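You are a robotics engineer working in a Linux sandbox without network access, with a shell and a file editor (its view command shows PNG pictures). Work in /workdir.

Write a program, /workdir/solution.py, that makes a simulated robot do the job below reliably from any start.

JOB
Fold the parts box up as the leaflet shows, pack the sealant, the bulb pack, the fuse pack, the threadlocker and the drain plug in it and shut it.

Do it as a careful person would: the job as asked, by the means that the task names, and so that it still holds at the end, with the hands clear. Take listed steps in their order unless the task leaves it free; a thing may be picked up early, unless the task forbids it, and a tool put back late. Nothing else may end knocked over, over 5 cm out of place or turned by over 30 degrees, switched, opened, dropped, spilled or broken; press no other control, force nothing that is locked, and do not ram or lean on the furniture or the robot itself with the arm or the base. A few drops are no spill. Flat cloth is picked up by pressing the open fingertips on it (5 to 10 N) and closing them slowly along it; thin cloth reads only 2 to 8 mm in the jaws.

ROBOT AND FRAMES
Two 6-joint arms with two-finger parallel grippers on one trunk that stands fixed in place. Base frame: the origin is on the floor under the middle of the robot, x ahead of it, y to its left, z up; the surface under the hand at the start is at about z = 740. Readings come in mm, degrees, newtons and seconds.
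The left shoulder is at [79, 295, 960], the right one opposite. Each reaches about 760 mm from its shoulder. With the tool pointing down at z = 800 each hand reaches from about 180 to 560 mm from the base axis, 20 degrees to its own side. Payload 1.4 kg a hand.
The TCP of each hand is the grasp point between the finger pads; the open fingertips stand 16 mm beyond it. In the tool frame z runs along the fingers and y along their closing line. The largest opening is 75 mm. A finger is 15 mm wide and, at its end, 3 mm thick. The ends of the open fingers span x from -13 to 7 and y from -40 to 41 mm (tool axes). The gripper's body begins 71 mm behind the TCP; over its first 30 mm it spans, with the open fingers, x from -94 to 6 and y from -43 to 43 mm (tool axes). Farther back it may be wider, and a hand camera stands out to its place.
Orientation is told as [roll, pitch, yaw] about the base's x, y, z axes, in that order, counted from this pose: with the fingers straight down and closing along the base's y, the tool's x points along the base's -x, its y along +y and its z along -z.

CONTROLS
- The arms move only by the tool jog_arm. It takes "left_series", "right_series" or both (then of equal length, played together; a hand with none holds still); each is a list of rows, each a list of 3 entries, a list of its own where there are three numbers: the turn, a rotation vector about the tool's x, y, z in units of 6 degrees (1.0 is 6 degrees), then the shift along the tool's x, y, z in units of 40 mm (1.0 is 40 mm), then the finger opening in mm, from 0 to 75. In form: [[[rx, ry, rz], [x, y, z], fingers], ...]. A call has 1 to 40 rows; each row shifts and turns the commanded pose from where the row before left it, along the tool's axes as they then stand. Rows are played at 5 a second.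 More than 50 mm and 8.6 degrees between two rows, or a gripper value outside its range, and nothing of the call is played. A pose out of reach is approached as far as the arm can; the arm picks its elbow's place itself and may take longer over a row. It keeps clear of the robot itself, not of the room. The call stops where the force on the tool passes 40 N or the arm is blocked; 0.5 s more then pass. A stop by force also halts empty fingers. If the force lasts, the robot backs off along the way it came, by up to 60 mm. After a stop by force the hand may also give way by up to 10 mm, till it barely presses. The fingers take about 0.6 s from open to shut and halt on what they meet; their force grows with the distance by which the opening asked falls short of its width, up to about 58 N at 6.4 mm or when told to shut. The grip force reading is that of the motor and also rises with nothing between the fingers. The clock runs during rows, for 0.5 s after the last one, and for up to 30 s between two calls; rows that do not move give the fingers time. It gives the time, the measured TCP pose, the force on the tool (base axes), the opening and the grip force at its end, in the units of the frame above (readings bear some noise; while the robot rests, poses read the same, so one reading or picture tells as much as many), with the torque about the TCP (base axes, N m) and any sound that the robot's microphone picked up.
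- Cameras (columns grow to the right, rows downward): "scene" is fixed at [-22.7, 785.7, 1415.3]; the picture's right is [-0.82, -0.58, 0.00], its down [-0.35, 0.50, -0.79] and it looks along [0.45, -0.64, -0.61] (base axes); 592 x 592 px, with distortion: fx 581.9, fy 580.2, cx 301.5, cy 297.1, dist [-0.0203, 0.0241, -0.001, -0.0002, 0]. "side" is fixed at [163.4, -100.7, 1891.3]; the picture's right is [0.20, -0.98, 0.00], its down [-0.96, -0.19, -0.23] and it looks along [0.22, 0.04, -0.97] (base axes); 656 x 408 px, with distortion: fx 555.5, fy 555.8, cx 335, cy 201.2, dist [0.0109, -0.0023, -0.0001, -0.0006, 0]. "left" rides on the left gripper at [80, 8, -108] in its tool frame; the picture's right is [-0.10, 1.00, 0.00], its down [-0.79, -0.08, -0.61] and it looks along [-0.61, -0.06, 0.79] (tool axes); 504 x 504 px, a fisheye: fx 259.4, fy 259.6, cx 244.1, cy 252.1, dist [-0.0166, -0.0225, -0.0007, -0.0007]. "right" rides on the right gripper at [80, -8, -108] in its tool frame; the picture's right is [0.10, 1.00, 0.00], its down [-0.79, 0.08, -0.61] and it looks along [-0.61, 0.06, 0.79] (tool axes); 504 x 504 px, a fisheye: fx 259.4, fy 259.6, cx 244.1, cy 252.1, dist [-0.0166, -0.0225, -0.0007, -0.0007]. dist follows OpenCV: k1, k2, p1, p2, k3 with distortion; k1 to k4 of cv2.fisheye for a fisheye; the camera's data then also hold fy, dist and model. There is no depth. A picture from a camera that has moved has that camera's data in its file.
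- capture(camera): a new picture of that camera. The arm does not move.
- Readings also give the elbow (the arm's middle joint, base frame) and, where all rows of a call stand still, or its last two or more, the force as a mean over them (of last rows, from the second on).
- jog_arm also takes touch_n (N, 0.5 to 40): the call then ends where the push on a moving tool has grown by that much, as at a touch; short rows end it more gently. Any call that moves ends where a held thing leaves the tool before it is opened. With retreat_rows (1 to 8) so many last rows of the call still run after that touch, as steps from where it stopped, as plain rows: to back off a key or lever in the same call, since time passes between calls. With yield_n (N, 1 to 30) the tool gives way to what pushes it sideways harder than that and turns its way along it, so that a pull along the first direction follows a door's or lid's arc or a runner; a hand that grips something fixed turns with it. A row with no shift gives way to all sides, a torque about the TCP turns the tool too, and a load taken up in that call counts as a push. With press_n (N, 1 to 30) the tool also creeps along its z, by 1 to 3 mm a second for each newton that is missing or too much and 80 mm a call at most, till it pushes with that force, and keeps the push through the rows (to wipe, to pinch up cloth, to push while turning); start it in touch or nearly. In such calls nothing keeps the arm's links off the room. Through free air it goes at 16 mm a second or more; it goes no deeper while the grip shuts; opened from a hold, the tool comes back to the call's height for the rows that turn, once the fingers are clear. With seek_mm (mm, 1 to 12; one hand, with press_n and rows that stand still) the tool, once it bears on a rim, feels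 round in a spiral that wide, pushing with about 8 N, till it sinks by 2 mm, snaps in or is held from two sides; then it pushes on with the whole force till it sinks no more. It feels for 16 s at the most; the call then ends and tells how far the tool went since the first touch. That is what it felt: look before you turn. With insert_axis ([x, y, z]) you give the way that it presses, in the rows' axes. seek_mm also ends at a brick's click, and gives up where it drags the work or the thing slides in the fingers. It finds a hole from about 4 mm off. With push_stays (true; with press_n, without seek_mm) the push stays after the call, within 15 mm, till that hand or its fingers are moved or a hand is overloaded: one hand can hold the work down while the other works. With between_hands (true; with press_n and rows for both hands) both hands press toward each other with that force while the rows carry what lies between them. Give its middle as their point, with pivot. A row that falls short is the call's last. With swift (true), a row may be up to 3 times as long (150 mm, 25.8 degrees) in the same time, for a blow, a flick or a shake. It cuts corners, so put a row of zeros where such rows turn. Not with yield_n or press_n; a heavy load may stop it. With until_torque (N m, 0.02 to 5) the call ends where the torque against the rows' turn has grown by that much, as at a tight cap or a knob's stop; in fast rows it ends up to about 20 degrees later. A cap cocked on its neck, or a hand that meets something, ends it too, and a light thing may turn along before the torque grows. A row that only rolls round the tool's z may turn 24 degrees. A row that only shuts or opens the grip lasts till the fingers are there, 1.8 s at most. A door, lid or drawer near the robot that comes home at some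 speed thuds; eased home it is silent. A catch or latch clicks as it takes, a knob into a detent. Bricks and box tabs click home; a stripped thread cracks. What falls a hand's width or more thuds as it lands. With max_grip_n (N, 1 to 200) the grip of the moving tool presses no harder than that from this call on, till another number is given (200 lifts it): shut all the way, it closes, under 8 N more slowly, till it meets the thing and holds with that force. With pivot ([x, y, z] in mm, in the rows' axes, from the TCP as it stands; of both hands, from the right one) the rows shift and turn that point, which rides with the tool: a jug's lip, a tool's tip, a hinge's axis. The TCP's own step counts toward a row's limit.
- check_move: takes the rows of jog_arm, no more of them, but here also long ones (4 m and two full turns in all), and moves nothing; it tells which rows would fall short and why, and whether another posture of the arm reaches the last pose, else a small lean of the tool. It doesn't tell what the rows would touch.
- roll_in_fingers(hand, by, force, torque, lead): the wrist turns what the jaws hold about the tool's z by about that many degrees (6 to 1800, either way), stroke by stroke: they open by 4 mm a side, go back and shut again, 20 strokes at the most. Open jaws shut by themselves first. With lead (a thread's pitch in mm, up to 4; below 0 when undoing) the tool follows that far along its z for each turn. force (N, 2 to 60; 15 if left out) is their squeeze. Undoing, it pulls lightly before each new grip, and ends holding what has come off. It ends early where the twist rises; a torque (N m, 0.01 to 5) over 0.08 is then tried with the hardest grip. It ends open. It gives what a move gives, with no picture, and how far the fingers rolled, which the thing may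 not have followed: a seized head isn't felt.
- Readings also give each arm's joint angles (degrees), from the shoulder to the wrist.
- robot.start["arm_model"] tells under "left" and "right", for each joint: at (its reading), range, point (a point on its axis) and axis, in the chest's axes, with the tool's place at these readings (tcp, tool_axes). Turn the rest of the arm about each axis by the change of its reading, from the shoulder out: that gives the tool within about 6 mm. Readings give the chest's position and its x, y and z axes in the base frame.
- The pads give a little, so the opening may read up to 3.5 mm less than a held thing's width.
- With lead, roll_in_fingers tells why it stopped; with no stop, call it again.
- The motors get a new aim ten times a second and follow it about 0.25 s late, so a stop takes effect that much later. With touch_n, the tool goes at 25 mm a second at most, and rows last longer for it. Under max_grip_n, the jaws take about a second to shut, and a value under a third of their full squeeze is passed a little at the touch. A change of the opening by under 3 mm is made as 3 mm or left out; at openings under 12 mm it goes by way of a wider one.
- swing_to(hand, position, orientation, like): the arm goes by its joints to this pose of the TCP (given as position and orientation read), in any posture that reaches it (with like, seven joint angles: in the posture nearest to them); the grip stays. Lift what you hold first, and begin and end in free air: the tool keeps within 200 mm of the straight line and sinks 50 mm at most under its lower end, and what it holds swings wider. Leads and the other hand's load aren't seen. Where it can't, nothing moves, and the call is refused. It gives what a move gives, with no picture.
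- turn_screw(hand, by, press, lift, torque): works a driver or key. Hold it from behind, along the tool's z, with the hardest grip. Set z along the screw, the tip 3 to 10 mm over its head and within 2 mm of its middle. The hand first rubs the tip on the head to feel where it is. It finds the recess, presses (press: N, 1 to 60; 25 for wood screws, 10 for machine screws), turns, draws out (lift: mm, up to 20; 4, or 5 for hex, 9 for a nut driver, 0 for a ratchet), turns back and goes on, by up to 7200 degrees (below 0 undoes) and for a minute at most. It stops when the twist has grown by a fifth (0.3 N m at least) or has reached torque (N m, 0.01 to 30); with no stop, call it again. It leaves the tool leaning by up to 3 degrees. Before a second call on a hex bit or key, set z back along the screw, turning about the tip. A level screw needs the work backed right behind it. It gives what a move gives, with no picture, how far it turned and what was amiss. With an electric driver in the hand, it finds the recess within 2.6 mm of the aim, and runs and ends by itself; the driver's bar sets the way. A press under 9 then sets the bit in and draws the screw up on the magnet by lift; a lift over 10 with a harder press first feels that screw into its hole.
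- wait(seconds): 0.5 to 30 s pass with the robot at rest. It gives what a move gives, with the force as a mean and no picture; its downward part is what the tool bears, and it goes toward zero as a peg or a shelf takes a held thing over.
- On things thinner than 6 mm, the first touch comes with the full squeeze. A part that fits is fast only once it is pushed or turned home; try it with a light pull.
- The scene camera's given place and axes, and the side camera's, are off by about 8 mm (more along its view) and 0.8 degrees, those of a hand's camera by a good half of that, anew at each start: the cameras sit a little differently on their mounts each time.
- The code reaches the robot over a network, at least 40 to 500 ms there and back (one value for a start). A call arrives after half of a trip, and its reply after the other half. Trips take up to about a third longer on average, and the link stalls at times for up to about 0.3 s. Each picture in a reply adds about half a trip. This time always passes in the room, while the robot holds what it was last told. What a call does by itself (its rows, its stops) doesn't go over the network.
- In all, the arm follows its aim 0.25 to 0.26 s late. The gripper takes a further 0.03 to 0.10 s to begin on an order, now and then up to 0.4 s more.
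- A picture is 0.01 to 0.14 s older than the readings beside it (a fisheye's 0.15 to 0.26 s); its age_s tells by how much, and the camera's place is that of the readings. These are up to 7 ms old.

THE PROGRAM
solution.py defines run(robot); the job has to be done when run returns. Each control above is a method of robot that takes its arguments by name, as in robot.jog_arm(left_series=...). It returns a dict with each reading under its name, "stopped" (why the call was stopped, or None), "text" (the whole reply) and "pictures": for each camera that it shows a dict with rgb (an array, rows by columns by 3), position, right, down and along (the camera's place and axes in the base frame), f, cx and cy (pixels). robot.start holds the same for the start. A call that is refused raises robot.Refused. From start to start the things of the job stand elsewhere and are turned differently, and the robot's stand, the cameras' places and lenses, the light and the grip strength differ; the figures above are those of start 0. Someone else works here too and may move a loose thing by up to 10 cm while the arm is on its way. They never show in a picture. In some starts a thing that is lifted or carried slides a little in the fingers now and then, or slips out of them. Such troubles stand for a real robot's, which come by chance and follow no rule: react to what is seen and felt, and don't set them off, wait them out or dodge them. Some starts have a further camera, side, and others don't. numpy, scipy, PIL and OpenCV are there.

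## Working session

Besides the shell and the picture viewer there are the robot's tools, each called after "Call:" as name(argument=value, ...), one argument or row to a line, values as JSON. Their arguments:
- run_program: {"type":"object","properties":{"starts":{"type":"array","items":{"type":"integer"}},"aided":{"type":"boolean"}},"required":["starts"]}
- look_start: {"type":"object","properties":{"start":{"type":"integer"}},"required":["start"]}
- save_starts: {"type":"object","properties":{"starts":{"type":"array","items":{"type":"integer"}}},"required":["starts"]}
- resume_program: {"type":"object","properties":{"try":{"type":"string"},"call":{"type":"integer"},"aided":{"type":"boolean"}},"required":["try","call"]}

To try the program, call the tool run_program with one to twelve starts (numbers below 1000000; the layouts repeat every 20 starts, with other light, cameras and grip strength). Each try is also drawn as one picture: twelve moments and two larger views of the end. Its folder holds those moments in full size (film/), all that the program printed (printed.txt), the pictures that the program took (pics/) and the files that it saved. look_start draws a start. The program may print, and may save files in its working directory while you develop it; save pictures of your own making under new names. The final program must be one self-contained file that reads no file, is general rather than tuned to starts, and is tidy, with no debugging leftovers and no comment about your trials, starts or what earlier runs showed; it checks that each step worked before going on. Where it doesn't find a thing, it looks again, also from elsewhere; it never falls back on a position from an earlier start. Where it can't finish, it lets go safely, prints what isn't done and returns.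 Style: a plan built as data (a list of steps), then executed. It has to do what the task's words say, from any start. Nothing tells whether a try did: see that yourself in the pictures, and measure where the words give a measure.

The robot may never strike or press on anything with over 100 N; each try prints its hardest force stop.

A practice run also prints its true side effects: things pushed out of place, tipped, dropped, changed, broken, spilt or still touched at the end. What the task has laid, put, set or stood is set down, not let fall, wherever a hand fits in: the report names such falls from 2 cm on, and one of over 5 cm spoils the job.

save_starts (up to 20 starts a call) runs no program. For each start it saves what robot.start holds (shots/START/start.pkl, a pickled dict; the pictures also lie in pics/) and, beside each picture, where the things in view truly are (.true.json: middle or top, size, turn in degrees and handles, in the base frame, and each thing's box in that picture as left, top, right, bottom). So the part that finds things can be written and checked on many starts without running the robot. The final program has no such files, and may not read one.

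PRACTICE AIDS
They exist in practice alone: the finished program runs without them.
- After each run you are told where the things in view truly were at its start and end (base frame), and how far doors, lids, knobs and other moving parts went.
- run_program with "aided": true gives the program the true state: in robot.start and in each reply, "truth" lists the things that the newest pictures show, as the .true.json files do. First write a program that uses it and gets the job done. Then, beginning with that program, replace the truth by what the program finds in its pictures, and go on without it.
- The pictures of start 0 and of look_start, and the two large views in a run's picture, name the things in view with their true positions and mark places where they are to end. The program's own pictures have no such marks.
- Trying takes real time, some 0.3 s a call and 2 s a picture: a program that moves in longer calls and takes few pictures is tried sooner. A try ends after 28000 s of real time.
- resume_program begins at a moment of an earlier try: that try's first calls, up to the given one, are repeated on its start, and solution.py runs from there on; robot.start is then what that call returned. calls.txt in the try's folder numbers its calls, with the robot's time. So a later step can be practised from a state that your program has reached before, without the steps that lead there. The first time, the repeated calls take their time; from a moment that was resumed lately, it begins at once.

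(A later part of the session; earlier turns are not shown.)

```bash
cd /workdir && cat src/p3*.py
```

```text
# ---------------------------------------------------------------- pictures

def camera_pose(picture):
    axes = np.array([picture["right"], picture["down"], picture["along"]], float).T
    return frame(Rotation.from_matrix(axes).as_matrix(), picture["position"])


def unit(vectors):
    return vectors / (np.linalg.norm(vectors, axis=-1, keepdims=True) + 1e-9)


def small_move(values, centre=np.zeros(3)):
    """A shift and a turn about `centre`, from six numbers."""
    R = turn(values[3:])
    return frame(R, centre - R @ centre + values[:3])


class View:
    """A picture, where it was taken from, and the balls of the robot that stand in its way."""

    def __init__(self, picture, pose, balls):
        self.lens, self.pose, self.eye = picture, pose, pose[:3, 3]
        self.balls = balls[np.linalg.norm(balls[:, :3] - self.eye, axis=1) > balls[:, 3] + 22]
        rgb = cv2.GaussianBlur(picture["rgb"].astype(np.float32), (0, 0), 0.6) + 8
        red, green, blue = np.log(rgb).transpose(2, 0, 1)
        self.light, self.warm, self.green = np.log(rgb.mean(axis=2)), red - blue, green - (red + blue) / 2

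    def pixels(self, points):
        x, y, z = np.moveaxis(apply(inverse(self.pose), points), -1, 0)
        k = self.lens["dist"]
        if self.lens["model"] == "fisheye":
            radius = np.hypot(x, y) + 1e-9
            angle = np.minimum(1.5, np.arctan2(radius, z))
            scale = angle * np.polyval([*k[3::-1], 1], angle ** 2) / radius
            u, v = x * scale, y * scale
        else:
            x, y = np.clip([x, y] / np.maximum(z, 1), -2, 2)
            square = x * x + y * y
            scale = np.polyval([k[4], k[1], k[0], 1], square)
            u = x * scale + 2 * k[2] * x * y + k[3] * (square + 2 * x * x)
            v = y * scale + 2 * k[3] * x * y + k[2] * (square + 2 * y * y)
        return np.stack([self.lens["f"] * u + self.lens["cx"], self.lens["fy"] * v + self.lens["cy"]], axis=-1)

    def shows(self, points):
        """Which of the points (n, 3) lie in the picture and are not hidden by the robot."""
        pixels, sight = self.pixels(points), points - self.eye
        far = np.linalg.norm(sight, axis=1)
        shown = ((pixels > 3) & (pixels < vec(*self.light.shape[::-1]) - 4)).all(axis=1)
        shown &= sight @ self.pose[:3, 2] > 0.47 * far
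        sight = sight / far[:, None]
        for *centre, radius in self.balls:
            along = sight @ (centre - self.eye)
            shown &= (along < 0) | (along > far + radius) | (norm(centre - self.eye) ** 2 - along ** 2 > (radius + 3) ** 2)
        for low, high in [CHEST_PLATE]:
            first, last = np.sort([(low - self.eye) / (sight + 1e-9), (high - self.eye) / (sight + 1e-9)], axis=0)
            shown &= np.maximum(0, first.max(axis=1)) > np.minimum(far, last.min(axis=1))
        return shown

    @staticmethod
    def values(image, pixels):
        flat = pixels.reshape(len(pixels), -1, 2).astype(np.float32)
        return cv2.remap(image, flat, None, cv2.INTER_LINEAR, borderMode=cv2.BORDER_REPLICATE).reshape(pixels.shape[:-1])


# ---------------------------------------------------------------- finding the box by its edges

# How an edge shows: card against grey, a dashed cut, card against card, the dark line of a flat crease.
OUTLINE, FLUTES, SHADE, CREASE = range(4)
PANEL_NAMES = list(PANELS)
Edges = namedtuple("Edges", "panel point along outward kind")


def rim_pieces(length=9.0):
    """Short pieces of every panel's rim: the panel, the panel joined on there or -1, the middle, the way out."""
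    pieces = []
    for index, (name, panel) in enumerate(PANELS.items()):
        kin = [other for other in PANELS if other == panel.parent or PANELS[other].parent == name]
        for a, b in zip(panel.outline, np.roll(panel.outline, -1, axis=0)):
            count, out = int(norm(b - a) / length), unit(vec(b[1] - a[1], a[0] - b[0]))
            out = -out if inside_outline(((a + b) / 2 + 0.5 * out)[None], panel.outline)[0] else out
            for point in (a + (b - a) * (k + 0.5) / count for k in range(count)):
                joined = [other for other in kin if inside_outline((point + out)[None], PANELS[other].outline)[0]]
                pieces.append((index, PANEL_NAMES.index(joined[0]) if joined else -1, *point, CARD / 2, *out, 0))
    pieces = np.array(pieces)
    return pieces[:, 0].astype(int), pieces[:, 1].astype(int), pieces[:, 2:5], pieces[:, 5:]


RIM_PANEL, RIM_JOINED, RIM_POINT, RIM_OUT = rim_pieces()


def placed(frames, panel, points, share=1.0):
    """Points (share 1) or directions (share 0) of panels, in the base frame."""
    return np.einsum("nij,nj->ni", frames[panel, :3, :3], points) + share * frames[panel, :3, 3]


def first_panel(frames, eye, points, skip=-1):
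    """The first panel on the line of sight through each point, or -1, and how far beyond the point it lies."""
    far = np.linalg.norm(points - eye, axis=1)
    found, beyond = np.full(len(points), -1), np.full(len(points), np.inf)
    for index, panel in enumerate(PANELS.values()):
        start = apply(inverse(frames[index]), eye)
        sight = (points - eye) @ frames[index, :3, :3]
        share = (CARD / 2 - start[2]) / (sight[:, 2] + 1e-9)
        hit = start[:2] + share[:, None] * sight[:, :2]
        near = (hit > panel.outline.min(axis=0)).all(axis=1) & (hit < panel.outline.max(axis=0)).all(axis=1)
        near = np.flatnonzero(near & (share > 0) & ((share - 1) * far < beyond) & (index != skip))
        near = near[inside_outline(hit[near], panel.outline)]
        found[near], beyond[near] = index, (share[near] - 1) * far[near]
    return found, beyond


def visible_edges(frames, view):
    """The pieces of rim that the view should show, with the way to the outside of each in the picture."""
    panel, joined, middle, out = RIM_PANEL, RIM_JOINED, RIM_POINT, RIM_OUT
    along = np.cross(Z, out)
    sight = view.eye - placed(frames, panel, middle)
    far = np.linalg.norm(sight, axis=1)
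    facing, above = ((sight * placed(frames, panel, axis, 0)).sum(axis=1) / far for axis in (out, 0 * out + Z))
    face = np.where((facing > 0) == (above > 0), -1, 1)[:, None] * Z
    rim = middle + face * CARD / 2
    across = unit(np.cross(sight, placed(frames, panel, along, 0)))
    across *= np.sign((across * placed(frames, panel, out + face, 0)).sum(axis=1))[:, None]
    points = placed(frames, panel, rim)
    beside, depth = first_panel(frames, view.eye, points + 3.5 * across, panel)
    clear = view.shows(points) & view.shows(points + 4 * across) & (apply(inverse(frames[0]), points)[:, 2] > -6)
    clear &= (first_panel(frames, view.eye, points - 2 * across, panel)[1] > -3) & (depth > -3)
    flat = (joined > panel) & ((frames[panel, :3, 2] * frames[joined, :3, 2]).sum(axis=1) > 0.9)
    kinds = {OUTLINE: beside < 0,
             FLUTES: (joined < 0) & (abs(out[:, 0]) > 0.7) & (facing > 0.45) & (far < 1.7 * view.lens["f"]),
             SHADE: (beside >= 0) & (beside != joined) & (depth > 8) & ((facing < 0.2) | (abs(out[:, 0]) < 0.7)),
             CREASE: flat & (above > 0.5) & (far < 1.2 * view.lens["f"])}
    picks = [np.flatnonzero(clear & kinds[kind]) for kind in kinds]
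    kind, pick = np.repeat(list(kinds), list(map(len, picks))), np.concatenate(picks)
    outward = unit(view.pixels(points[pick] + across[pick]) - view.pixels(points[pick]))
    point = np.choose(kind[:, None], [rim[pick], middle[pick], rim[pick], middle[pick] + Z * CARD / 2])
    return Edges(panel[pick], point, along[pick], outward, kind)


def edge_strength(frames, view, edges, reach):
    """How much the picture looks like each edge, from 0 to 1, at steps of half a pixel across it."""
    centres, along = placed(frames, edges.panel, edges.point), placed(frames, edges.panel, edges.along, 0)
    line = view.pixels(centres[:, None] + np.linspace(-3.6, 3.6, 5)[:, None] * along[:, None])
    offsets = np.arange(-2 * reach - 8, 2 * reach + 9) / 2
    pixels = line[:, :, None] + offsets[:, None] * edges.outward[:, None, None]
    warm, light = view.values(view.warm, pixels).mean(axis=1), view.values(view.light, pixels)
    shade, dashes = light.mean(axis=1), light.std(axis=1)

    def at(profile, *steps):
        return np.mean([np.roll(profile, -step, axis=1)[:, 8:-8] for step in steps], axis=0)

    strength = np.choose(edges.kind[:, None], [
        (at(warm, -3) - at(warm, 3)) / 0.3, (at(dashes, -1, 0, 1) - 0.02) / 0.1,
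        abs(at(shade, -3) - at(shade, 3)) / 0.4, (at(shade, -8, 8) - at(shade, -1, 1)) / 0.12])
    return offsets[8:-8], np.tanh(np.maximum(0, strength))


def edge_score(box, view, reach=2):
    """How many pieces of rim the picture bears out, less a toll for each that it should show."""
    frames = box.frames()
    edges = visible_edges(frames, view)
    if not len(edges.kind):
        return 0.0
    return float((edge_strength(frames, view, edges, reach)[1].max(axis=1) - 0.3).sum())


Fit = namedtuple("Fit", "box doubt scatter found share")


def fit_box(box, view, leeway, reaches=(14, 9, 6, 4, 3)):
    """Moves the box and its creases until its edges lie on those in the picture.

    `leeway` tells how far each of the six pose numbers ("pose") and each named crease may be off. The fit
    holds the moved box, each crease's remaining doubt, the pose's covariance, the count of edges found
    and their share of those sought.
    """
    names = [name for name in leeway if name != "pose"]
    spread = vec(*leeway["pose"], *(leeway[name] for name in names))
    centre = box.pose[:3, 3]

    def moved(values):
        changes = {name: box.angles[name] + change for name, change in zip(names, values[6:])}
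        return Box(small_move(values[:6], centre) @ box.pose, box.angles | changes)

    values = np.zeros(len(spread))
    for reach in reaches:
        frames = moved(values).frames()
        edges = visible_edges(frames, view)
        if (edges.kind < SHADE).sum() < 10:
            return Fit(box, dict(zip(names, spread[6:])), np.diag(spread[:6] ** 2), 0, 0.0)
        offsets, strength = edge_strength(frames, view, edges, reach)
        here = view.pixels(placed(frames, edges.panel, edges.point))
        slopes = np.array([((view.pixels(placed(moved(values + 0.1 * step).frames(), edges.panel, edges.point)) - here)
                            * edges.outward).sum(axis=1) / 0.1 for step in np.eye(len(values))]).T
        inner = strength[:, 1:-1]
        peaks = np.where((inner >= strength[:, :-2]) & (inner > strength[:, 2:]) & (inner > 0.25), inner, 0)
        change, rows = np.zeros(len(values)), np.arange(len(peaks))
        for width in np.geomspace(reach, max(0.7, reach / 5), 8):
            off = offsets[1:-1] - (slopes @ change)[:, None]
            best = (peaks ** 2 / (1 + (off / width) ** 2)).argmax(axis=1)
            miss = off[rows, best]
            weight = peaks[rows, best] ** 2 / (1 + (miss / width) ** 2) ** 2 * np.where(edges.kind < SHADE, 1, 0.4)
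            weight /= max(1.5, width) ** 2
            normal = slopes.T @ (slopes * weight[:, None]) + np.diag(spread ** -2.0)
            change += np.linalg.solve(normal, slopes.T @ (weight * miss) - (values + change) / spread ** 2)
        values += change
    found = (peaks[rows, best] > 0) & (abs(miss) < 1.6)
    scatter = np.linalg.inv(normal)
    doubt = dict(zip(names, np.sqrt(np.diag(scatter))[6:]))
    return Fit(moved(values), doubt, scatter[:6, :6], int(found.sum()), float(found[edges.kind < SHADE].mean()))


def search_crease(box, view, name, low, high):
    """The angle of one crease that the picture bears out best."""
    angles = np.arange(low, high + 1, 2.5)
    scores = [edge_score(Box(box.pose, box.angles | {name: angle}), view) for angle in angles]
    return float(angles[np.argmax(scores)])


# ---------------------------------------------------------------- the table seen from above

Ground = namedtuple("Ground", "shown light warm green")


class Grid:
    """Points of the table at even steps, from `low` to `high`."""

    def __init__(self, low, high, step):
        self.step = step
        x, y = np.meshgrid(*(np.arange(a, b, step) for a, b in zip(low, high)), indexing="ij")
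        self.points = np.dstack([x, y, np.full(x.shape, TABLE)])

    def laid(self, view, height=0.0):
        """The view laid onto the grid, at that height over the table."""
        points = self.points + height * Z
        shown = view.shows(points.reshape(-1, 3)).reshape(points.shape[:2]) & (unit(points - view.eye)[..., 2] < -0.25)
        pixels = view.pixels(points)
        return Ground(shown, *(view.values(image, pixels) for image in (view.light, view.warm, view.green)))

    def ground(self, view, height=0.0):
        """The same, with the bare table's shade and colour taken out."""
        shown, *layers = self.laid(view, height)
        return Ground(shown, *(layer - bare for layer, bare in zip(layers, table_colour(view))))

    def stamp(self, shapes, half):
        """A picture of convex shapes (points from the middle, and a value), each drawn over those before."""
        count = int(half / self.step)
        picture = np.zeros((2 * count + 1, 2 * count + 1), np.float32)
        for points, value in shapes:
            corners = np.int32(16 * (points[:, 1::-1] / self.step + count))
            cv2.fillConvexPoly(picture, cv2.convexHull(corners), value, shift=4)
        return picture

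    def best_match(self, pose, yaws, score_of):
        """Turns and shifts a pose to where `score_of` (a turned pose, to a score for each grid point) is highest."""
        best = -np.inf, pose
        for yaw in yaws:
            turned = about(pose[:3, 3], Z, yaw) @ pose
            score = score_of(turned)
            if score.max() > best[0]:
                best = score.max(), frame(turned[:3, :3], self.points[np.unravel_index(score.argmax(), score.shape)])
        return best


WHOLE_TABLE = Grid((120, -690), (840, 690), 3.0)
FAR_TABLE = Grid((170, -690), (840, 690), 3.0)
SURE_TABLE = Grid((300, -520), (700, 520), 12.0)


def table_colour(view):
    shown, *layers = SURE_TABLE.laid(view)
    if shown.sum() < 20:
        return 0, 0, 0
    warm, far = abs(layers[1]), np.linalg.norm(SURE_TABLE.points - view.eye, axis=2)
    grey = shown & (warm <= np.percentile(warm[shown], 15) + 0.08)
    return [np.median(layer[grey & (far <= np.median(far[grey]))]) for layer in layers]


def matched(evidence, stamp):
    return cv2.filter2D(np.float32(evidence), -1, np.float32(stamp), borderType=cv2.BORDER_CONSTANT)


def shadow_of(points, view):
    """Where the lines of sight through the points meet the table."""
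    sight = points - view.eye
    return view.eye + sight * ((TABLE - view.eye[2]) / np.minimum(sight[:, 2:], -20))


def corners_of(low, high):
    return np.array([[x, y, z] for x in (low[0], high[0]) for y in (low[1], high[1]) for z in (low[2], high[2])], float)


def search_box(box, views, yaws):
    """The place on the table where the box's outline best covers what has the card's colour in the views."""
    grounds = [WHOLE_TABLE.ground(view) for view in views]
    cards = [np.where((g.warm > 0.25) & (g.warm < 1.0) & (abs(g.green) < 0.2), 1, -1) * g.shown for g in grounds]

    def score_of(pose):
        panels = [apply(T, np.pad(panel.outline, ((0, 0), (0, 1))))
                  for panel, T in zip(PANELS.values(), Box(pose, box.angles).frames())]
        stamps = [WHOLE_TABLE.stamp([(shadow_of(points, view) - pose[:3, 3], 1) for points in panels], 375) for view in views]
        return sum(map(matched, cards, stamps))

    return Box(WHOLE_TABLE.best_match(box.pose, yaws, score_of)[1], box.angles)


def middle_of(grounds, layer):
    """The median of one layer over the views that show each point."""
    stack = np.ma.array([layer(ground) for ground in grounds], mask=[~ground.shown for ground in grounds])
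    return np.ma.median(stack, axis=0).filled(0)


def outlined(pose, near, far, half):
    return apply(pose, corners_of((near, -half, 0), (far, half, 0)))


STAND_HALF, STAND_LEAN, STAND_LENGTH = 212.0, 26.0, 305.0


def find_stand(views):
    """The middle of the front edge of the leaflet's white stand, or None."""
    grounds = [WHOLE_TABLE.ground(view) for view in views]
    pale = np.clip(middle_of(grounds, lambda g: np.where(g.warm < 0.25, g.light + g.warm, 0)), -0.1, 0.3)

    def score_of(pose):
        shapes = [(outlined(pose, -12, 18, STAND_HALF + 25), -1), (outlined(pose, 1.5, 18, STAND_HALF), 1)]
        stamp = WHOLE_TABLE.stamp(shapes, 250)
        score = matched(pale, np.where(stamp > 0, 1 / (stamp > 0).sum(), stamp / (stamp < 0).sum()))
        return score * (WHOLE_TABLE.points[..., 0] > 400)

    score, pose = WHOLE_TABLE.best_match(np.eye(4), np.arange(-35, 36, 1.0), score_of)
    return pose if score > 0.09 else None


def find_table_edge(views):
    """The x of the table's near edge, where the warmer floor begins; 0 if it does not show."""
    grid = Grid((147, -500), (348, 500), 3.0)
    warm = middle_of([grid.ground(view) for view in views], lambda g: g.warm)
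    step = np.median(warm[:-2] - warm[2:], axis=1)
    return grid.points[step.argmax() + 1, 0, 0] if step.max() > 0.02 else 0.0


# ---------------------------------------------------------------- the things to pack

# `hue` is the main colour as (warm, green). Each shape has its corners and what it shows of that hue
# and of brightness, from -1 to 1. `grip` is where along its length the thing is taken.
Kind = namedtuple("Kind", "length width height hue shapes grip")


def slab(near, far, half, low, high):
    return corners_of((near, -half, low), (far, half, high))


def drum(radius, low, high):
    return np.array([[*(radius * vec(*cos_sin(angle))), z] for angle in range(0, 360, 30) for z in (low, high)])


def carton(length, width, height, hue, band):
    x, y = length / 2, width / 2
    return Kind(length, width, height, hue, [
        (slab(-x - 7, x + 7, y + 7, 0, height), -1, 0), (slab(-x, x, y, 0, height), 0.4, 0),
        (slab(-x, -0.4 * x, y, height, height), -0.5, band), (slab(-0.4 * x, x, y, height, height), 1, 0)], 0)


KINDS = {
    "sealant": carton(105, 30, 22, (0.95, 0.36), -0.6),
    "bulb pack": carton(70, 36, 23, (-0.94, -0.06), 1),
    "fuse pack": carton(60, 40, 18, (-0.19, 0.64), 1),
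    "threadlocker": Kind(83, 32, 20, (0.94, -0.44), [
        (slab(-48, 16, 23, 2, 18), -1, 0), (slab(9, 38, 4.5, 8, 14), -0.5, 1.5), (slab(-41, 9, 15, 4, 17), 1, 0),
        (slab(-34, 0, 10, 20, 20), -0.3, 0.5)], -16),
    "drain plug": Kind(20, 20, 23, (0.4, -0.08), [
        (drum(17, 0, 20), -0.3, 0), (drum(10, 0, 9), 0, -0.5), (drum(10.5, 10.5, 11.5), 1.5, 0), (drum(6.5, 12, 23), -0.3, 0),
        (drum(6.5, 23, 23), -0.3, 0.7)], 0)}


def hue_share(kind, ground):
    """How much of the thing's own colour each point of the ground has, from 0 to 1."""
    warm, green = np.array(kind.hue) / norm(kind.hue) ** 2
    along, across = ground.warm * warm + ground.green * green, ground.warm * green - ground.green * warm
    return np.clip(1.8 * (along - 2.5 * abs(across)), 0, 1)


def fit_thing(kind, views, near):
    """How well the thing fits near that point, from 0 to 1, and its pose there."""
    views = sorted((view for view in views if view.shows(near[None])[0]), key=lambda view: norm(view.eye - near))[:3]
    if not views:
        return 0.0, None
    half = kind.length / 2 + 60
    grid = Grid(near[:2] - half - 25, near[:2] + half + 25, 1.0 if kind.length < 30 else 1.5)
    grounds = [grid.ground(view) for view in views]
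    layers = [(g.shown * (2 * hue_share(kind, g) - 1), g.shown * np.clip(g.light / 0.3, -1, 1)) for g in grounds]
    close = np.linalg.norm(grid.points[..., :2] - near[:2], axis=2) < 12 + kind.length / 5

    def score_of(pose):
        score, best, bare = 0, 0, 0
        for view, (hue, light) in zip(views, layers):
            cast = [(shadow_of(apply(pose, corners), view) - pose[:3, 3], *rest) for corners, *rest in kind.shapes]
            hues, lights = (grid.stamp([(shape[0], shape[k]) for shape in cast], half) for k in (1, 2))
            score += matched(hue, hues) + matched(light, lights)
            best, bare = best + abs(hues).sum() + abs(lights).sum(), bare - hues.sum()
        return (score - bare) / (best - bare) * close

    pose = frame(None, (*near[:2], TABLE))
    if kind.length > kind.width:
        pose = grid.best_match(pose, range(0, 360, 15), score_of)[1]
    return grid.best_match(pose, range(-10, 11, 2) if kind.length > kind.width else [0], score_of)


def search_thing(kind, views, grid, taken=(), tries=5):
    """The best fit of a thing among the spots of the grid that have its colour and none of it round them."""
    share = middle_of([grid.ground(view, 0.55 * kind.height) for view in views], lambda g: hue_share(kind, g))
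    outer = kind.length / 2 + 14
    stamp = grid.stamp([(drum(outer + 12, 0, 0), -1), (drum(outer, 0, 0), 0), (drum(0.6 * kind.width, 0, 0), 1)], outer + 15)
    score = matched(share, np.where(stamp > 0, 1 / (stamp > 0).sum(), 3 * stamp / (stamp < 0).sum()))
    for middle, radius in taken:
        score[np.linalg.norm(grid.points - middle, axis=2) < radius] = 0
    best = 0.0, None
    for _ in range(tries):
        if score.max() < 0.02 or best[0] > 0.55:
            break
        spot = grid.points[np.unravel_index(score.argmax(), score.shape)]
        score[np.linalg.norm(grid.points - spot, axis=2) < outer] = 0
        best = max(best, fit_thing(kind, views, spot + Z * kind.height / 2), key=lambda fit: fit[0])
    return best
```

```bash
cd /workdir && cat dev/dry2.py; cat dev/lg.py; cat dev/mk.py; grep -n "def truth_into" -A22 dev/lib.py
```

```text
from dj import *
from gr1 import layout
STANDS={17:(516,-9,-2),9:(558,9,13),1:(573,-84,0),3:(585,-123,5),14:(588,126,-1),0:(600,120,14),16:(600,33,-16),5:(636,150,10),4:(657,0,0),18:(699,0,0),2:(708,0,0),10:(717,0,0)}
EDGE={18:288,2:240,5:240,10:240}
NOM={'wall top':20,'far side':(20,93),'near side':(20,93),'far wing':(20,98),'near wing':(20,98),'flap':(18,67)}
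def dry(st,stop=None):
    I=layout(st);r=Fake(st);tap=Tap(r);tap.clock=0;tap.n=0;job=Job(tap);b=job.bench
    def survey():
        t=I['parts box'];P=frame(rz(t['yaw']),[*t['centre'][:2],740])
        if abs(t['yaw'])>90: P=P@np.diag([-1.,1,1,1])
        for a in b.arms.values(): b.go_to(a,*LOOKOUT)
        b.box=Box(P);x,y,w=STANDS.get(st,(720,0,0));b.fixtures=stand_blocks(frame(rz(w),(x,y,740)));b.table_edge=EDGE.get(st,189)
        b.things.update({n:frame(rz(I[n]['yaw']),[*I[n]['centre'][:2],740])@frame(None,KINDS[n].grip*X) for n in KINDS if n in I});checked(b)
    b.survey=survey;b.measure=lambda *a:None;Packer.look_for=lambda *a:None;Packer.check_grip=lambda *a:None;Packer.check_packed=lambda *a:None
    oc=Packer.carry;od=Packer.draw_nearer
    def carry(s,name,c,goal): print('  carry',name[:4],c.arm.name[0],c.pitch,c.roll,r1(s.things[name][:2,3]),'->',r1(goal[:2,3]));return oc(s,name,c,goal)
    def draw(s,name): a=r1(s.things[name][:2,3]);od(s,name);print('  draw',name[:4],a,r1(s.things[name][:2,3]))
    Packer.carry=carry;Packer.draw_nearer=draw;t=time.time()
    for i,step in enumerate(PLAN[:stop]):
        try:
            if isinstance(step,Chore):
                if step.how and step.how[0] not in b.things: continue
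                getattr(job,step.action)(*step.how)
                if i==1: print('==',st,'station',r1(b.box.pose[:2,3]))
                continue
            if step.action is Folder.lift_lid or 1: job.fold(step)
        except Trouble as e: print('  TROUBLE',i,step.title,e,[(f.name,f.lineno) for f in traceback.extract_tb(e.__traceback__)][2:5]);job.recover()
        if isinstance(step,Chore): continue
        A=b.box.angles;n=step.how.get('name')
        if step.action is Folder.break_crease: A[n]=20
        elif step.action is Folder.fold_over:
            A[n]={'flap':67}.get(n,95)
            if 'side' in n: A[n[:-4]+'front ear']=A[n[:-4]+'back ear']=-40
        elif step.action is Folder.fold_ear: A[f"{step.how['side']} {step.how['end']} ear"]=87
        else: A.update({'raise_front':{'front wall':49,'inner wall':24},'roll_front':dict.fromkeys([*ROLLED,'far side','near side'],90)|{'inner wall':180},'lift_lid':{'back wall':15},'raise_back':{'back wall':41,'lid':10},'shut_lid':{'back wall':88,'lid':92,'flap':90}}.get(step.action.__name__,{}))
    job.finish();Packer.carry=oc;Packer.draw_nearer=od;print('  robot',round(r.t),'cpu',round(time.time()-t))
if __name__=='__main__':
    for st in sys.argv[1:]: dry(int(st))
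"""lg.py run lo hi : jog calls;  lg.py run lo hi pics [W]: pictures with fitted edges"""
from dj import *
from vt import draw,sheet
def load2(run):
    d=sorted(glob.glob('/workdir/runs/'+run) or glob.glob('/workdir/runs/'+run+'*'))[-1];base,log=pickle.load(open(d+'/log2.pkl','rb'));return {base+i:e for i,e in enumerate(log) if i}
def arms_of(k,r=None):
    out={}
    for h,x in k['extra']['arms'].items():
        a=Arm.__new__(Arm);a.name=h;a.side=SIDE[h];a.__dict__.update(x);a.usual=joints_for(a.side,frame(FINGERS_DOWN,(345,295*a.side,935)))[0];a.set_errors(x['errors']);out[h]=a
        if r and h+'_position' in r: a.note(r)
    return out
def view_at(e):
    n,k,r=e;A=arms_of(k);a=A[k['camera']];p=dict(r['pictures'][a.name]);p['rgb']=cv2.imdecode(p['rgb'],1)
    a.read=joints_for(a.side,camera_pose(p)@inverse(a.told_camera))[0]
    return view_of(Shot(a,p,{x:(x.read,x.width) for x in A.values()}))
def truth_box(e):
    T=Box(e[1]['extra']['box'].pose,dict(e[1]['extra']['box'].angles));T.angles.update(truth_into(T,e[2].get('truth',[])));return T
if __name__=='__main__':
    L=load2(sys.argv[1]);lo,hi=int(sys.argv[2]),int(sys.argv[3]);ims=[]
    for i in range(lo,hi+1):
        if i not in L: continue
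        n,k,r=L[i]
        if len(sys.argv)>4:
            if n=='capture' and k['camera'] in SIDE:
                W=int(sys.argv[5]) if len(sys.argv)>5 else 400;v=view_at(L[i])
                if sys.argv[4]=='raw':
                    m=cv2.resize(v.lens['rgb'][::-1,::-1,::-1],(W,W),interpolation=cv2.INTER_CUBIC).copy();cv2.putText(m,str(i),(5,18),0,.6,(0,255,255),2);ims.append(m)
                else: ims.append(draw(v,k.get('after') or k['extra']['box'],W,str(i)))
        elif n=='jog_arm':
            A=arms_of(k,r);B=inverse(k['extra']['box'].pose)
            for h,a in A.items():
                if h+'_series' in k:
                    T=B@a.pose;f=apply(T,[fingertip(1,a.width),fingertip(-1,a.width)]);m=apply(T,fingertip())-apply(B@a.aim,fingertip())
                    print(i,k['at'],h[0],len(k[h+'_series']),np.round(f[0],1),np.round(f[1],1),'miss',r1(m),'F',r1(B[:3,:3]@a.force),'w',a.width,r[h+'_finger_force'],(r['stopped'] or '')[:60],[str(v)[:90] for q,v in r.items() if 'reach' in q] or '',r.get('heard',''))
        elif n=='capture':
            T=Box(k['extra']['box'].pose);g=truth_into(T,r.get('truth',[]));print(i,'cap',k['camera'][0],'true',r1(T.pose[:2,3]),r1(heading(T.pose)),'est',np.round(k.get('after',k['extra']['box']).pose[:3,3],1),{short(n):r1(v) for n,v in g.items() if abs(v)>2})
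    if ims: sheet(ims,min(len(ims),1600//ims[0].shape[0]))
import glob
def source(): return ''.join(open(f).read() for f in sorted(glob.glob('/workdir/src/p*.py')))
22:def truth_into(box,truth,pose=True):
23-    got={}
24-    for t in truth:
25-        if t['name']=='parts box' and pose:
26-            box.pose=frame(rz(t['yaw']),[*t['centre'][:2],740])
27-            if abs(t['yaw'])>90: box.pose=box.pose@np.diag([-1.,1,1,1])
28-        if 'now' in t:
29-            n=t['name'][10:];n=TN.get(n,n)
30-            if box.mirrored: n=n.replace('near','@').replace('far','near').replace('@','far')
31-            got[n]=t['now']
32-    w=got.pop('wall top',None)
33-    if 'inner wall' in got: got['inner wall']+=w if w is not None else np.interp(got['inner wall'],(20,77,88),(0,12,88))
34-    return got
35-class Fake:
36-    fake=True
37-    class Refused(Exception): pass
38-    def __init__(s,i):
39-        s.start=pickle.load(open(f'/workdir/shots/{i}/start.pkl','rb'));s.T={h:read_pose(s.start,h) for h in SIDE};s.g={h:75 for h in SIDE};s.t=0
40-    def rep(s):
41-        r={'stopped':None,'text':'','clock':s.t,'pictures':s.start['pictures'],'truth':[]}
42-        for h in SIDE: r.update({h+'_position':s.T[h][:3,3],h+'_orientation':Rotation.from_matrix(s.T[h][:3,:3]@FINGERS_DOWN).as_euler('xyz',degrees=True),h+'_contact_force':[0,0,0],h+'_grip_width':s.g[h],h+'_finger_force':0})
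43-        return r
44-    def jog_arm(s,**k):
```

```bash
cd /workdir/dev && cat > /tmp/e.py <<'EOF'
from ed import *
sub('p6','''    def roll_front(self, arm, along=32):''','''    def break_wall_top(self, arm, x=-5, pitch=30):
        """Grips the inner wall and the narrow wall top together and bends them about the front wall's upper crease."""
        def held(wall, facing, opening=0, drawn=0):
            crease = apply(panel_frames(FLAT | {"front wall": wall})["front wall"], PANELS["wall top"].hinge + x * X)
            pose = hand_pose(crease + (drawn - 1) * Z, 0, pitch, 0, HEEL)
            return self.way(about(crease, X, 90 - facing) @ pose, opening, at=HEEL)

        rest = np.cumsum([self.box.angles["front wall"], self.box.angles["inner wall"]])
        self.bench.approach(arm, lambda: held(*rest, 24, 80))
        self.bench.move(arm, held(*rest, 24, 15), step=15)
        self.hands.track(arm, [held(*rest, 24)], within=1.5, times=2)
        self.bench.move(arm, held(*rest), still=4, max_grip_n=200)
        self.bench.move(arm, *(held(*angles) for angles in np.linspace(rest, (90, 135), 9)[1:]), rotation=7.5, still=3)
        self.bench.move(arm, held(70, 100), held(52, 75), step=10, rotation=7.5)
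        self.bench.move(arm, held(52, 75, 24), held(52, 75, 24, 80), step=15, still=2)

    def roll_front(self, arm, along=32):''')
sub('p6','squeezing(0, 15, 0, 85, 50)','squeezing(0, 15, 0, 118, 50)')
sub('p2','(15, 90, 155, 180), (0, 12, 25, 88)','(20, 155, 180), (0, 95, 88)')
sub('p8','''    Fold("raise the front wall", Folder.raise_front, "front", {}, ON_LID,
         {"front wall": (0, 80), "inner wall": (0, 60)}, {"front wall": 35}),
''','''    Fold("raise the front wall", Folder.raise_front, "front", {}, ON_LID, RAISED, {"front wall": 35}),
    Fold("break the crease of the wall top", Folder.break_wall_top, "front", {}, ON_LID, RAISED, {"front wall": 35}),
''')
sub('p8','ROLLED = {','RAISED = {"front wall": (0, 80), "inner wall": (0, 60)}\nROLLED = {')
sub('/workdir/dev/dry2.py',"'roll_front':","'break_wall_top':{'front wall':54,'inner wall':31},'roll_front':")
EOF
python /tmp/e.py 2>&1 || (cp /tmp/e.py e_tmp.py && python e_tmp.py); cd .. && cat > solution.py <<'EOF'
import sys; sys.path.insert(0,'/workdir/dev')
from dj import *
def run(robot): dev_run(robot,resume=('067_start0',278))
EOF
cd dev && python dry2.py 0 | tail -12
```

```text
Traceback (most recent call last):
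  File "/tmp/e.py", line 1, in <module>
    from ed import *
ModuleNotFoundError: No module named 'ed'
  tight right hook_tabs 1499 {'box': (-5, '')}
  tight right hook_tabs 1500 {'box': (2, '')}
  carry seal r 18 0 [485, -385] -> [365, 15]
  carry bulb r 18 0 [365, -385] -> [377, -59]
  carry fuse r 18 0 [560, -460] -> [322, -55]
  tight right carry 1726 {'plate': (10, '')}
  tight right carry 1731 {'plate': (10, '')}
  draw thre [590, 493] [533, 472]
  carry thre l 18 0 [533, 472] -> [429, -33]
  carry drai l 18 0 [500, 430] -> [328, -17]
  tight left shut_lid 1567 {'box': (-11, '')}
  robot 955 cpu 24
```

Call:
resume_program(
  try="067_start0",
  call=278,
  aided=true,
)

```text
start 0: the program ran to its end; ended at 982 s after 97 calls; force stops 0; side effects: none; picture: runs/071_start0/film.png
truly, at the start (base frame, mm): parts box middle [379.0, 64.0, 741.0], turned 3.0 degrees; sealant middle [486.0, -311.0, 751.0], turned 105.0 degrees; parts box inside top [379.0, 66.0, 743.0], turned 3.0 degrees; bulb pack middle [421.0, -202.0, 751.0], turned 12.0 degrees; fuse pack middle [570.0, -217.0, 749.0], turned -45.0 degrees; threadlocker middle [595.0, 478.0, 750.0], turned -70.0 degrees; drain plug middle [497.0, 384.0, 751.0], turned 11.0 degrees; parts box back wall middle [373.0, 172.0, 741.0], turned to -0.0 degrees (shut 90.0, open 0.0); parts box lid middle [367.0, 275.0, 741.0], turned to 0.0 degrees (shut 90.0, open 0.0); parts box left lid wing middle [250.0, 272.0, 741.0], turned to 0.0 degrees (shut 90.0, open 0.0); parts box left back ear middle [245.0, 164.0, 741.0], turned to 0.0 degrees (shut 90.0, open 0.0); parts box lid flap middle [362.0, 373.0, 741.0], turned to 0.0 degrees (shut 90.0, open 0.0); parts box right lid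 wing middle [484.0, 285.0, 741.0], turned to 0.0 degrees (shut 90.0, open 0.0); parts box right back ear middle [501.0, 179.0, 741.0], turned to 0.0 degrees (shut 90.0, open 0.0); parts box left side middle [251.0, 57.0, 741.0], turned to 0.0 degrees (shut 90.0, open 0.0); parts box right side middle [507.0, 71.0, 741.0], turned to 0.0 degrees (shut 90.0, open 0.0)
truly, at the end (base frame, mm): parts box middle [388.0, -16.0, 742.0], turned 0.0 degrees; sealant middle [483.0, -382.0, 751.0], turned -180.0 degrees; parts box inside top [388.0, -15.0, 743.0], turned 0.0 degrees; bulb pack middle [332.0, -382.0, 751.0], turned 1.0 degrees; fuse pack middle [557.0, -455.0, 749.0], turned 1.0 degrees; threadlocker middle [595.0, 478.0, 750.0], turned -70.0 degrees; drain plug middle [498.0, 426.0, 751.0], turned 10.0 degrees; parts box lid flap middle [386.0, 292.0, 749.0], turned to 19.4 degrees (shut 90.0, open 0.0); parts box left lid wing middle [270.0, 198.0, 748.0], turned to 17.6 degrees (shut 90.0, open 0.0); parts box lid middle [386.0, 195.0, 741.0], turned to 0.0 degrees (shut 90.0, open 0.0); parts box wall top middle [388.0, -95.0, 795.0], turned to 80.1 degrees (shut 90.0, open 0.0); parts box right lid wing middle [503.0, 199.0, 748.0], turned to 18.0 degrees (shut 90.0, open 0.0); parts box left front ear middle [316.0, -95.0, 768.0], turned to 89.6 degrees (shut 90.0, open 0.0); parts box front wall middle [388.0, -98.0, 768.0], turned to 89.6 degrees (shut 90.0, open 0.0); parts box inner wall middle [388.0, -91.0, 770.0], turned to 99.0 degrees (shut 90.0, open 0.0); parts box back wall middle [387.0, 92.0, 742.0], turned to -0.0 degrees (shut 90.0, open 0.0)
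truly, parts that move: parts box back wall turns from 90 (shut) to 0 (open) degrees: -0 at the start, -1.3 to 0.4 on the way, -0 at the end; parts box lid turns from 90 (shut) to 0 (open) degrees: 0 at the start, 0 to 0.3 on the way, 0 at the end; parts box left lid wing turns from 90 (shut) to 0 (open) degrees: 0 at the start, 0 to 42.5 on the way, 17.6 at the end; parts box left back ear turns from 90 (shut) to 0 (open) degrees: 0 at the start, -71.7 to 156.1 on the way, 87.2 at the end; parts box lid flap turns from 90 (shut) to 0 (open) degrees: 0 at the start, 0 to 46.1 on the way, 19.4 at the end; parts box right lid wing turns from 90 (shut) to 0 (open) degrees: 0 at the start, 0 to 45.1 on the way, 18 at the end; parts box right back ear turns from 90 (shut) to 0 (open) degrees: 0 at the start, -73.8 to 155.6 on the way, 86.5 at the end; parts box left side turns from 90 (shut) to 0 (open) degrees: 0 at the start, 0 to 158.8 on the way, 90.2 at the end
fails [16, 16, 16, 16] left roll the inner wall over the ears t 982
```

```bash
cd /workdir && cat $(ls -d runs/* | tail -1)/notes.txt
```

```text
[15] @278 t0 break the crease of the wall top [389, -17] 0
  #288 ok 118/0.81 FW52(51) IW32(30)
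[16] @288 t756 roll the inner wall over the ears [388, -16] 0
   STOP 303 roll_front:1482 stopped in row 2 (right hand): the held thing left the tool; the commanded pose is now the measured one
  #316 NO 195/0.90 FW89(90) IW183(179)~15
  #318 NO 192/0.88 e [-2, 2] FW89(90) IW170(179)~15
  #320 NO 163/0.78 FW77 IW180(179)~15
  #320 NO 192/0.88 e [-2, 2] FW89 IW175(179)~15
  #320 NO 163/0.78 FW77 IW180(179)~15
  ! After trying to roll the inner wall over the ears: the box does not look as it should.
  FAILED
[16] @320 t816 roll the inner wall over the ears [386, -16] 0
  ! While trying to roll the inner wall over the ears: it is not known how the box stands.
  #323 NO 146/0.77 FW78 IW180(179)~15
  #325 NO 193/0.88 e [-2, 2] FW89(90) IW172(179)~15
  #327 NO 167/0.78 FW77 IW180(179)~15
  #327 NO 194/0.88 e [-2, 2] FW89 IW172(179)~15
  #327 NO 147/0.77 FW77 IW180(179)~15
  ! After trying to roll the inner wall over the ears: the box does not look as it should.
  FAILED
[16] @327 t843 roll the inner wall over the ears [386, -16] 0
  ! While trying to roll the inner wall over the ears: it is not known how the box stands.
  #330 NO 167/0.78 FW77 IW180(179)~15
  #332 NO 198/0.90 FW90(90) IW172(179)~15
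  #334 NO 148/0.76 FW77 IW180(179)~15
  #334 ok 173/0.83 FW82 IW10(179)
  #336 NO 193/0.88 e [-2, 2] FW90(90) IW180(179)~15
  #337 NO 195/0.89 e [-2, 1] FW90(90) IW170(179)~15
  #339 NO 145/0.78 e [-1, -3] FW78(90) IW180(179)~15
  #339 NO 194/0.89 e [-2, 2] FW90(90) IW172(179)~15
  #339 NO 145/0.78 FW78(90) IW180(179)~15
  ! After trying to roll the inner wall over the ears: the box does not look as it should.
  FAILED
[16] @339 t890 roll the inner wall over the ears [386, -14] 0
  #346 ok 115/0.88 FW82(90) IW10(179)
   SOUND 357 click, click
  #367 NO 188/0.89 FW88(90) IW182(179)~15
  #369 NO 192/0.88 e [-2, 2] FW89(90) IW172(179)~15
  #371 NO 169/0.80 FW77 IW180(179)~15
  #371 NO 192/0.88 e [-2, 2] FW89 IW172(179)~15
  #371 NO 170/0.80 FW77 IW180(179)~15
  ! After trying to roll the inner wall over the ears: the box does not look as it should.
  FAILED
```

```bash
cd /workdir/dev && python lg.py 071 316 320 pics 520
```

```text
(no output)
```

View /workdir/v/m.png

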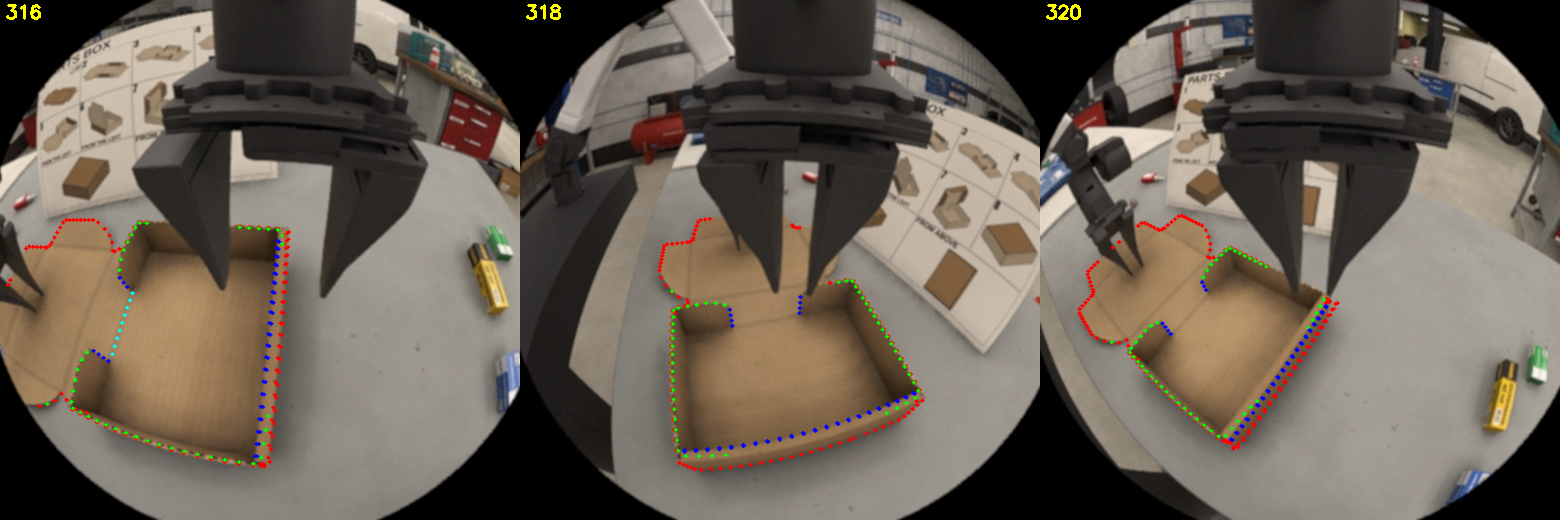

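```bash
cd /workdir/dev && python lg.py 071 289 316 | cut -c1-150; grep -h "FW" ../runs/067_start*/notes.txt | head -40
```

```text
289 approach:1186 r 15 [   0.8 -167.   105.5] [   0.7 -202.8   69.9] miss [1, 0, 0] F [-4, 1, 0] w 50.5 0.1   
290 cap r true [387, -17] 0 est [386.  -16.2 739.8] {'flap': 19, 'IW': 30, 'NWi': 18, 'FWi': 18, 'FW': 51, 'FFE': 88}
291 roll_front:1481 r 3 [  -0.  -134.6   82.1] [   0.  -170.4   46.5] miss [0, 2, 0] F [0, 0, 2] w 50.5 0.1   
292 roll_front:1482 r 6 [  -4.  -107.7   82.9] [  -3.9 -124.1   66.1] miss [-4, 7, -1] F [4, -2, -2] w 23.5 0.0   
293 roll_front:1482 r 1 [   0.  -112.5   85.4] [   0.1 -129.    68.7] miss [0, 2, 2] F [-2, 1, -2] w 23.5 0.1   
294 roll_front:1482 r 3 [  1.8 -96.4  86.5] [   2.  -124.3   59. ] miss [2, 0, 0] F [1, -2, 1] w 39.2 0.1   
295 roll_front:1482 r 3 [ -1.6 -79.4  84.5] [  -2.1 -118.4   45.9] miss [-2, -1, -1] F [-1, -1, 2] w 54.8 0.2   
296 roll_front:1482 r 4 [ -1.1 -63.2  77.6] [ -1.2 -91.6  49.6] miss [-1, -2, -3] F [-1, -3, 1] w 40.0 0.1   
297 roll_front:1482 r 3 [  1.7 -45.8  77.8] [  1.8 -81.6  44.9] miss [2, 1, 5] F [-5, -5, 4] w 48.6 0.5   
298 roll_front:1482 r 1 [  1.7 -45.3  77. ] [  1.7 -81.1  44.1] miss [2, 2, 4] F [0, -4, 5] w 48.6 2.1   
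299 roll_front:1482 r 3 [  1.9 -42.   62.9] [  1.9 -81.5  39.6] miss [2, 1, 1] F [-5, -4, 4] w 45.9 0.2   
300 roll_front:1482 r 3 [  1.8 -40.9  53.5] [  1.9 -81.5  39.5] miss [2, 2, 2] F [-4, -5, 5] w 42.9 1.0   
301 roll_front:1482 r 3 [  1.9 -42.5  41.8] [  2.1 -82.1  36.3] miss [2, 1, 1] F [-4, -4, 5] w 40.0 1.1   
302 roll_front:1482 r 2 [  1.6 -48.1  29.9] [  1.8 -82.3  28.2] miss [2, 1, 0] F [-3, -3, 5] w 34.3 1.6   
303 roll_front:1482 r 2 [  1.9 -57.5  27.5] [  1.9 -83.2  27.4] miss [2, -1, 8] F [1, 0, 1] w 25.7 3.3 stopped in row 2 (right hand): the held thing l
304 roll_front:1482 l 4 [  6.9 229.9   1.8] [-16.6 229.8   2. ] miss [-4, 1, -4] F [-2, -2, 23] w 23.5 0.0   
305 roll_front:1482 r 2 [  2.  -57.3  26.4] [  2.  -83.   26.4] miss [2, -1, 7] F [-1, 0, 6] w 25.7 3.1   
306 roll_front:1482 r 1 [  1.  -57.4  17.9] [  0.9 -82.8  17.9] miss [1, -1, -2] F [1, 0, 7] w 25.4 3.1   
307 roll_front:1483 r 6 [ -0.2 -47.3   2.8] [ -0.3 -85.5   5.5] miss [0, 5, -3] F [-3, -2, 4] w 38.3 4.0   
308 hook_tabs:1494 r 5 [  0.1 -57.6   4.4] [ -0.1 -83.4   6.5] miss [0, 0, 0] F [-3, -4, 2] w 25.9 16.9   
309 hook_tabs:1495 r 5 [  0.3 -73.6   8.3] [  0.3 -82.4   9.1] miss [0, -3, 2] F [2, -1, 3] w 8.9 57.9   
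310 hook_tabs:1496 r 2 [  0.5 -74.    3.9] [  0.5 -83.2   4.3] miss [1, -1, -5] F [5, 2, 3] w 9.2 14.1   
311 hook_tabs:1498 r 4 [  0.2 -73.7   6.9] [  0.1 -85.2   8.6] miss [0, 1, 0] F [-3, -6, 7] w 11.6 15.6   
312 hook_tabs:1498 r 3 [ -0.2 -73.8   7.9] [ -0.2 -88.1  11. ] miss [0, 2, 2] F [-3, -7, 8] w 14.6 14.1   
313 hook_tabs:1498 r 3 [ -0.1 -73.8   6.1] [ -0.1 -92.6  12. ] miss [0, 2, 2] F [1, -5, 7] w 19.7 14.8   
314 hook_tabs:1499 r 6 [ -0.4 -50.7  10.9] [  -0.3 -101.2   11.1] miss [0, 0, -3] F [4, 3, -1] w 50.5 0.1   
315 hook_tabs:1500 r 8 [ -0.1 -52.3 115.1] [  -0.  -102.8  115.1] miss [0, -2, -3] F [0, 0, -2] w 50.5 0.1   
316 cap r true [388, -16] 0 est [386.6 -16.9 740.1] {'flap': 19, 'IW': 179, 'FW': 90, 'NWi': 18, 'FWi': 18, 'NFE': 90, 'FFE': 90}
  #142 ok 133/0.95 FWi20(18)~6
  #278 ok 157/0.70 FW48(51) IW31(26)
  #303 NO 69/0.45 e [-3, -8] FW60(45)~3 IW80(118)~14 lid0(11)
  #307 NO 7/0.05 e [-47, -46] FW75(41)~15 IW92(180)~15 BW0(9) lid0(39)
  #311 NO 21/0.12 e [-44, 22] FW67~8 IW93~15 lid0(5) NFE88(96)
  #311 NO 26/0.14 e [-8, 10] FW82~15 IW95~15 lid0(5) NFE88(96)
  #311 NO 194/0.85 e [3, 0] FW37 IW161~10 lid0(5) NFE88(96)
  #314 NO 18/0.07 e [-56, 2] FW40~5 IW91(167)~11 lid0(10) NFE88(96)
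  #316 NO 13/0.06 e [-40, 2] FW30~15 IW2~15 lid0(10) NFE88(96)
  #318 NO 16/0.07 e [-53, -13] FW54~5 IW92(167)~13 lid0(10) NFE88(96)
  #318 NO 105/0.59 e [-9, 26] FW22~4 IW58(167)~5 lid0(10) NFE88(96)
  #318 NO 87/0.48 e [-4, 17] FW28~8 IW52(167)~11 lid0(10) NFE88(96)
  #321 NO 17/0.08 e [-44, 0] FW44~5 IW94(167)~11 lid0(10) NFE88(96)
  #323 NO 11/0.05 e [-41, 4] FW28~15 IW0~15 lid0(10) NFE88(96)
  #325 NO 18/0.07 e [-56, 1] FW42~5 IW88(167)~10 lid0(10) NFE88(96)
  #325 NO 104/0.58 e [-9, 26] FW22~5 IW59(167)~5 lid0(10) NFE88(96)
  #325 NO 86/0.48 e [-4, 18] FW27~8 IW52(167)~11 lid0(10) NFE88(96)
  #328 NO 13/0.05 e [-48, -8] FW47~6 IW92(167)~14 lid0(10) NFE88(96)
  #330 NO 20/0.08 e [-41, -1] FW30~15 IW0~15 lid0(10) NFE88(96)
  #332 NO 13/0.06 e [-46, -9] FW54~4 IW83(167)~9 lid0(10) NFE88(96)
  #332 NO 101/0.56 e [-9, 25] FW22~5 IW60(167)~6 lid0(10) NFE88(96)
  #332 NO 86/0.48 e [-4, 18] FW29~8 IW50(167)~11 lid0(10) NFE88(96)
  #137 ok 122/0.96 FWi25(19)~6
  #139 ok 82/0.87 e [-3, 0] FWi25(19)
  #145 ok 72/0.86 e [-4, 2] flap19(19)~4 FWi25(19)
  #147 ok 108/0.96 e [-2, -3] FWi25(19)
  #270 ok 184/0.77 FW48(51) IW31(25)
  #296 NO 72/0.46 e [-3, -6] FW60(43) IW89(122)~13 lid0(12)
  #300 NO 12/0.07 e [-42, -49] FW80(42)~15 IW80(180)~15 lid0(37)
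  #305 NO 27/0.11 e [-47, -2] FW48~4 IW90(167)~8 lid0(10) NFE87(96)
  #307 NO 25/0.08 e [-47, 0] FW24~6 IW142(220)~15 lid0(10) NFE87(96)
  #309 NO 28/0.12 e [-39, 8] FW20~7 IW84(167)~8 lid0(10) NFE87(96)
  #309 ok 190/0.79 e [-2, 3] FW38 IW107(167)~6 lid0(10) NFE87(96)
  #311 ok 161/0.73 FW30 IW167(167)~4 lid0(10) NFE88(96)
  #318 ok 146/0.87 FW30(36) FFE88(97) NFE89(96)
  #325 ok 147/0.86 e [-2, 2] FW31(36) FFE89(97) NFE89(97)
  #335 ok 145/0.83 FW31(35) IW165(166) FFE90(97) NFE89(97)
  #337 ok 182/0.85 FW32 IW162(166)~5 NFE89(97)
  #361 ok 155/0.81 FW31(35) IW164(165) NFE89(97)
  #363 ok 192/0.87 FW32 IW162(165)~5 NFE88(97)
```

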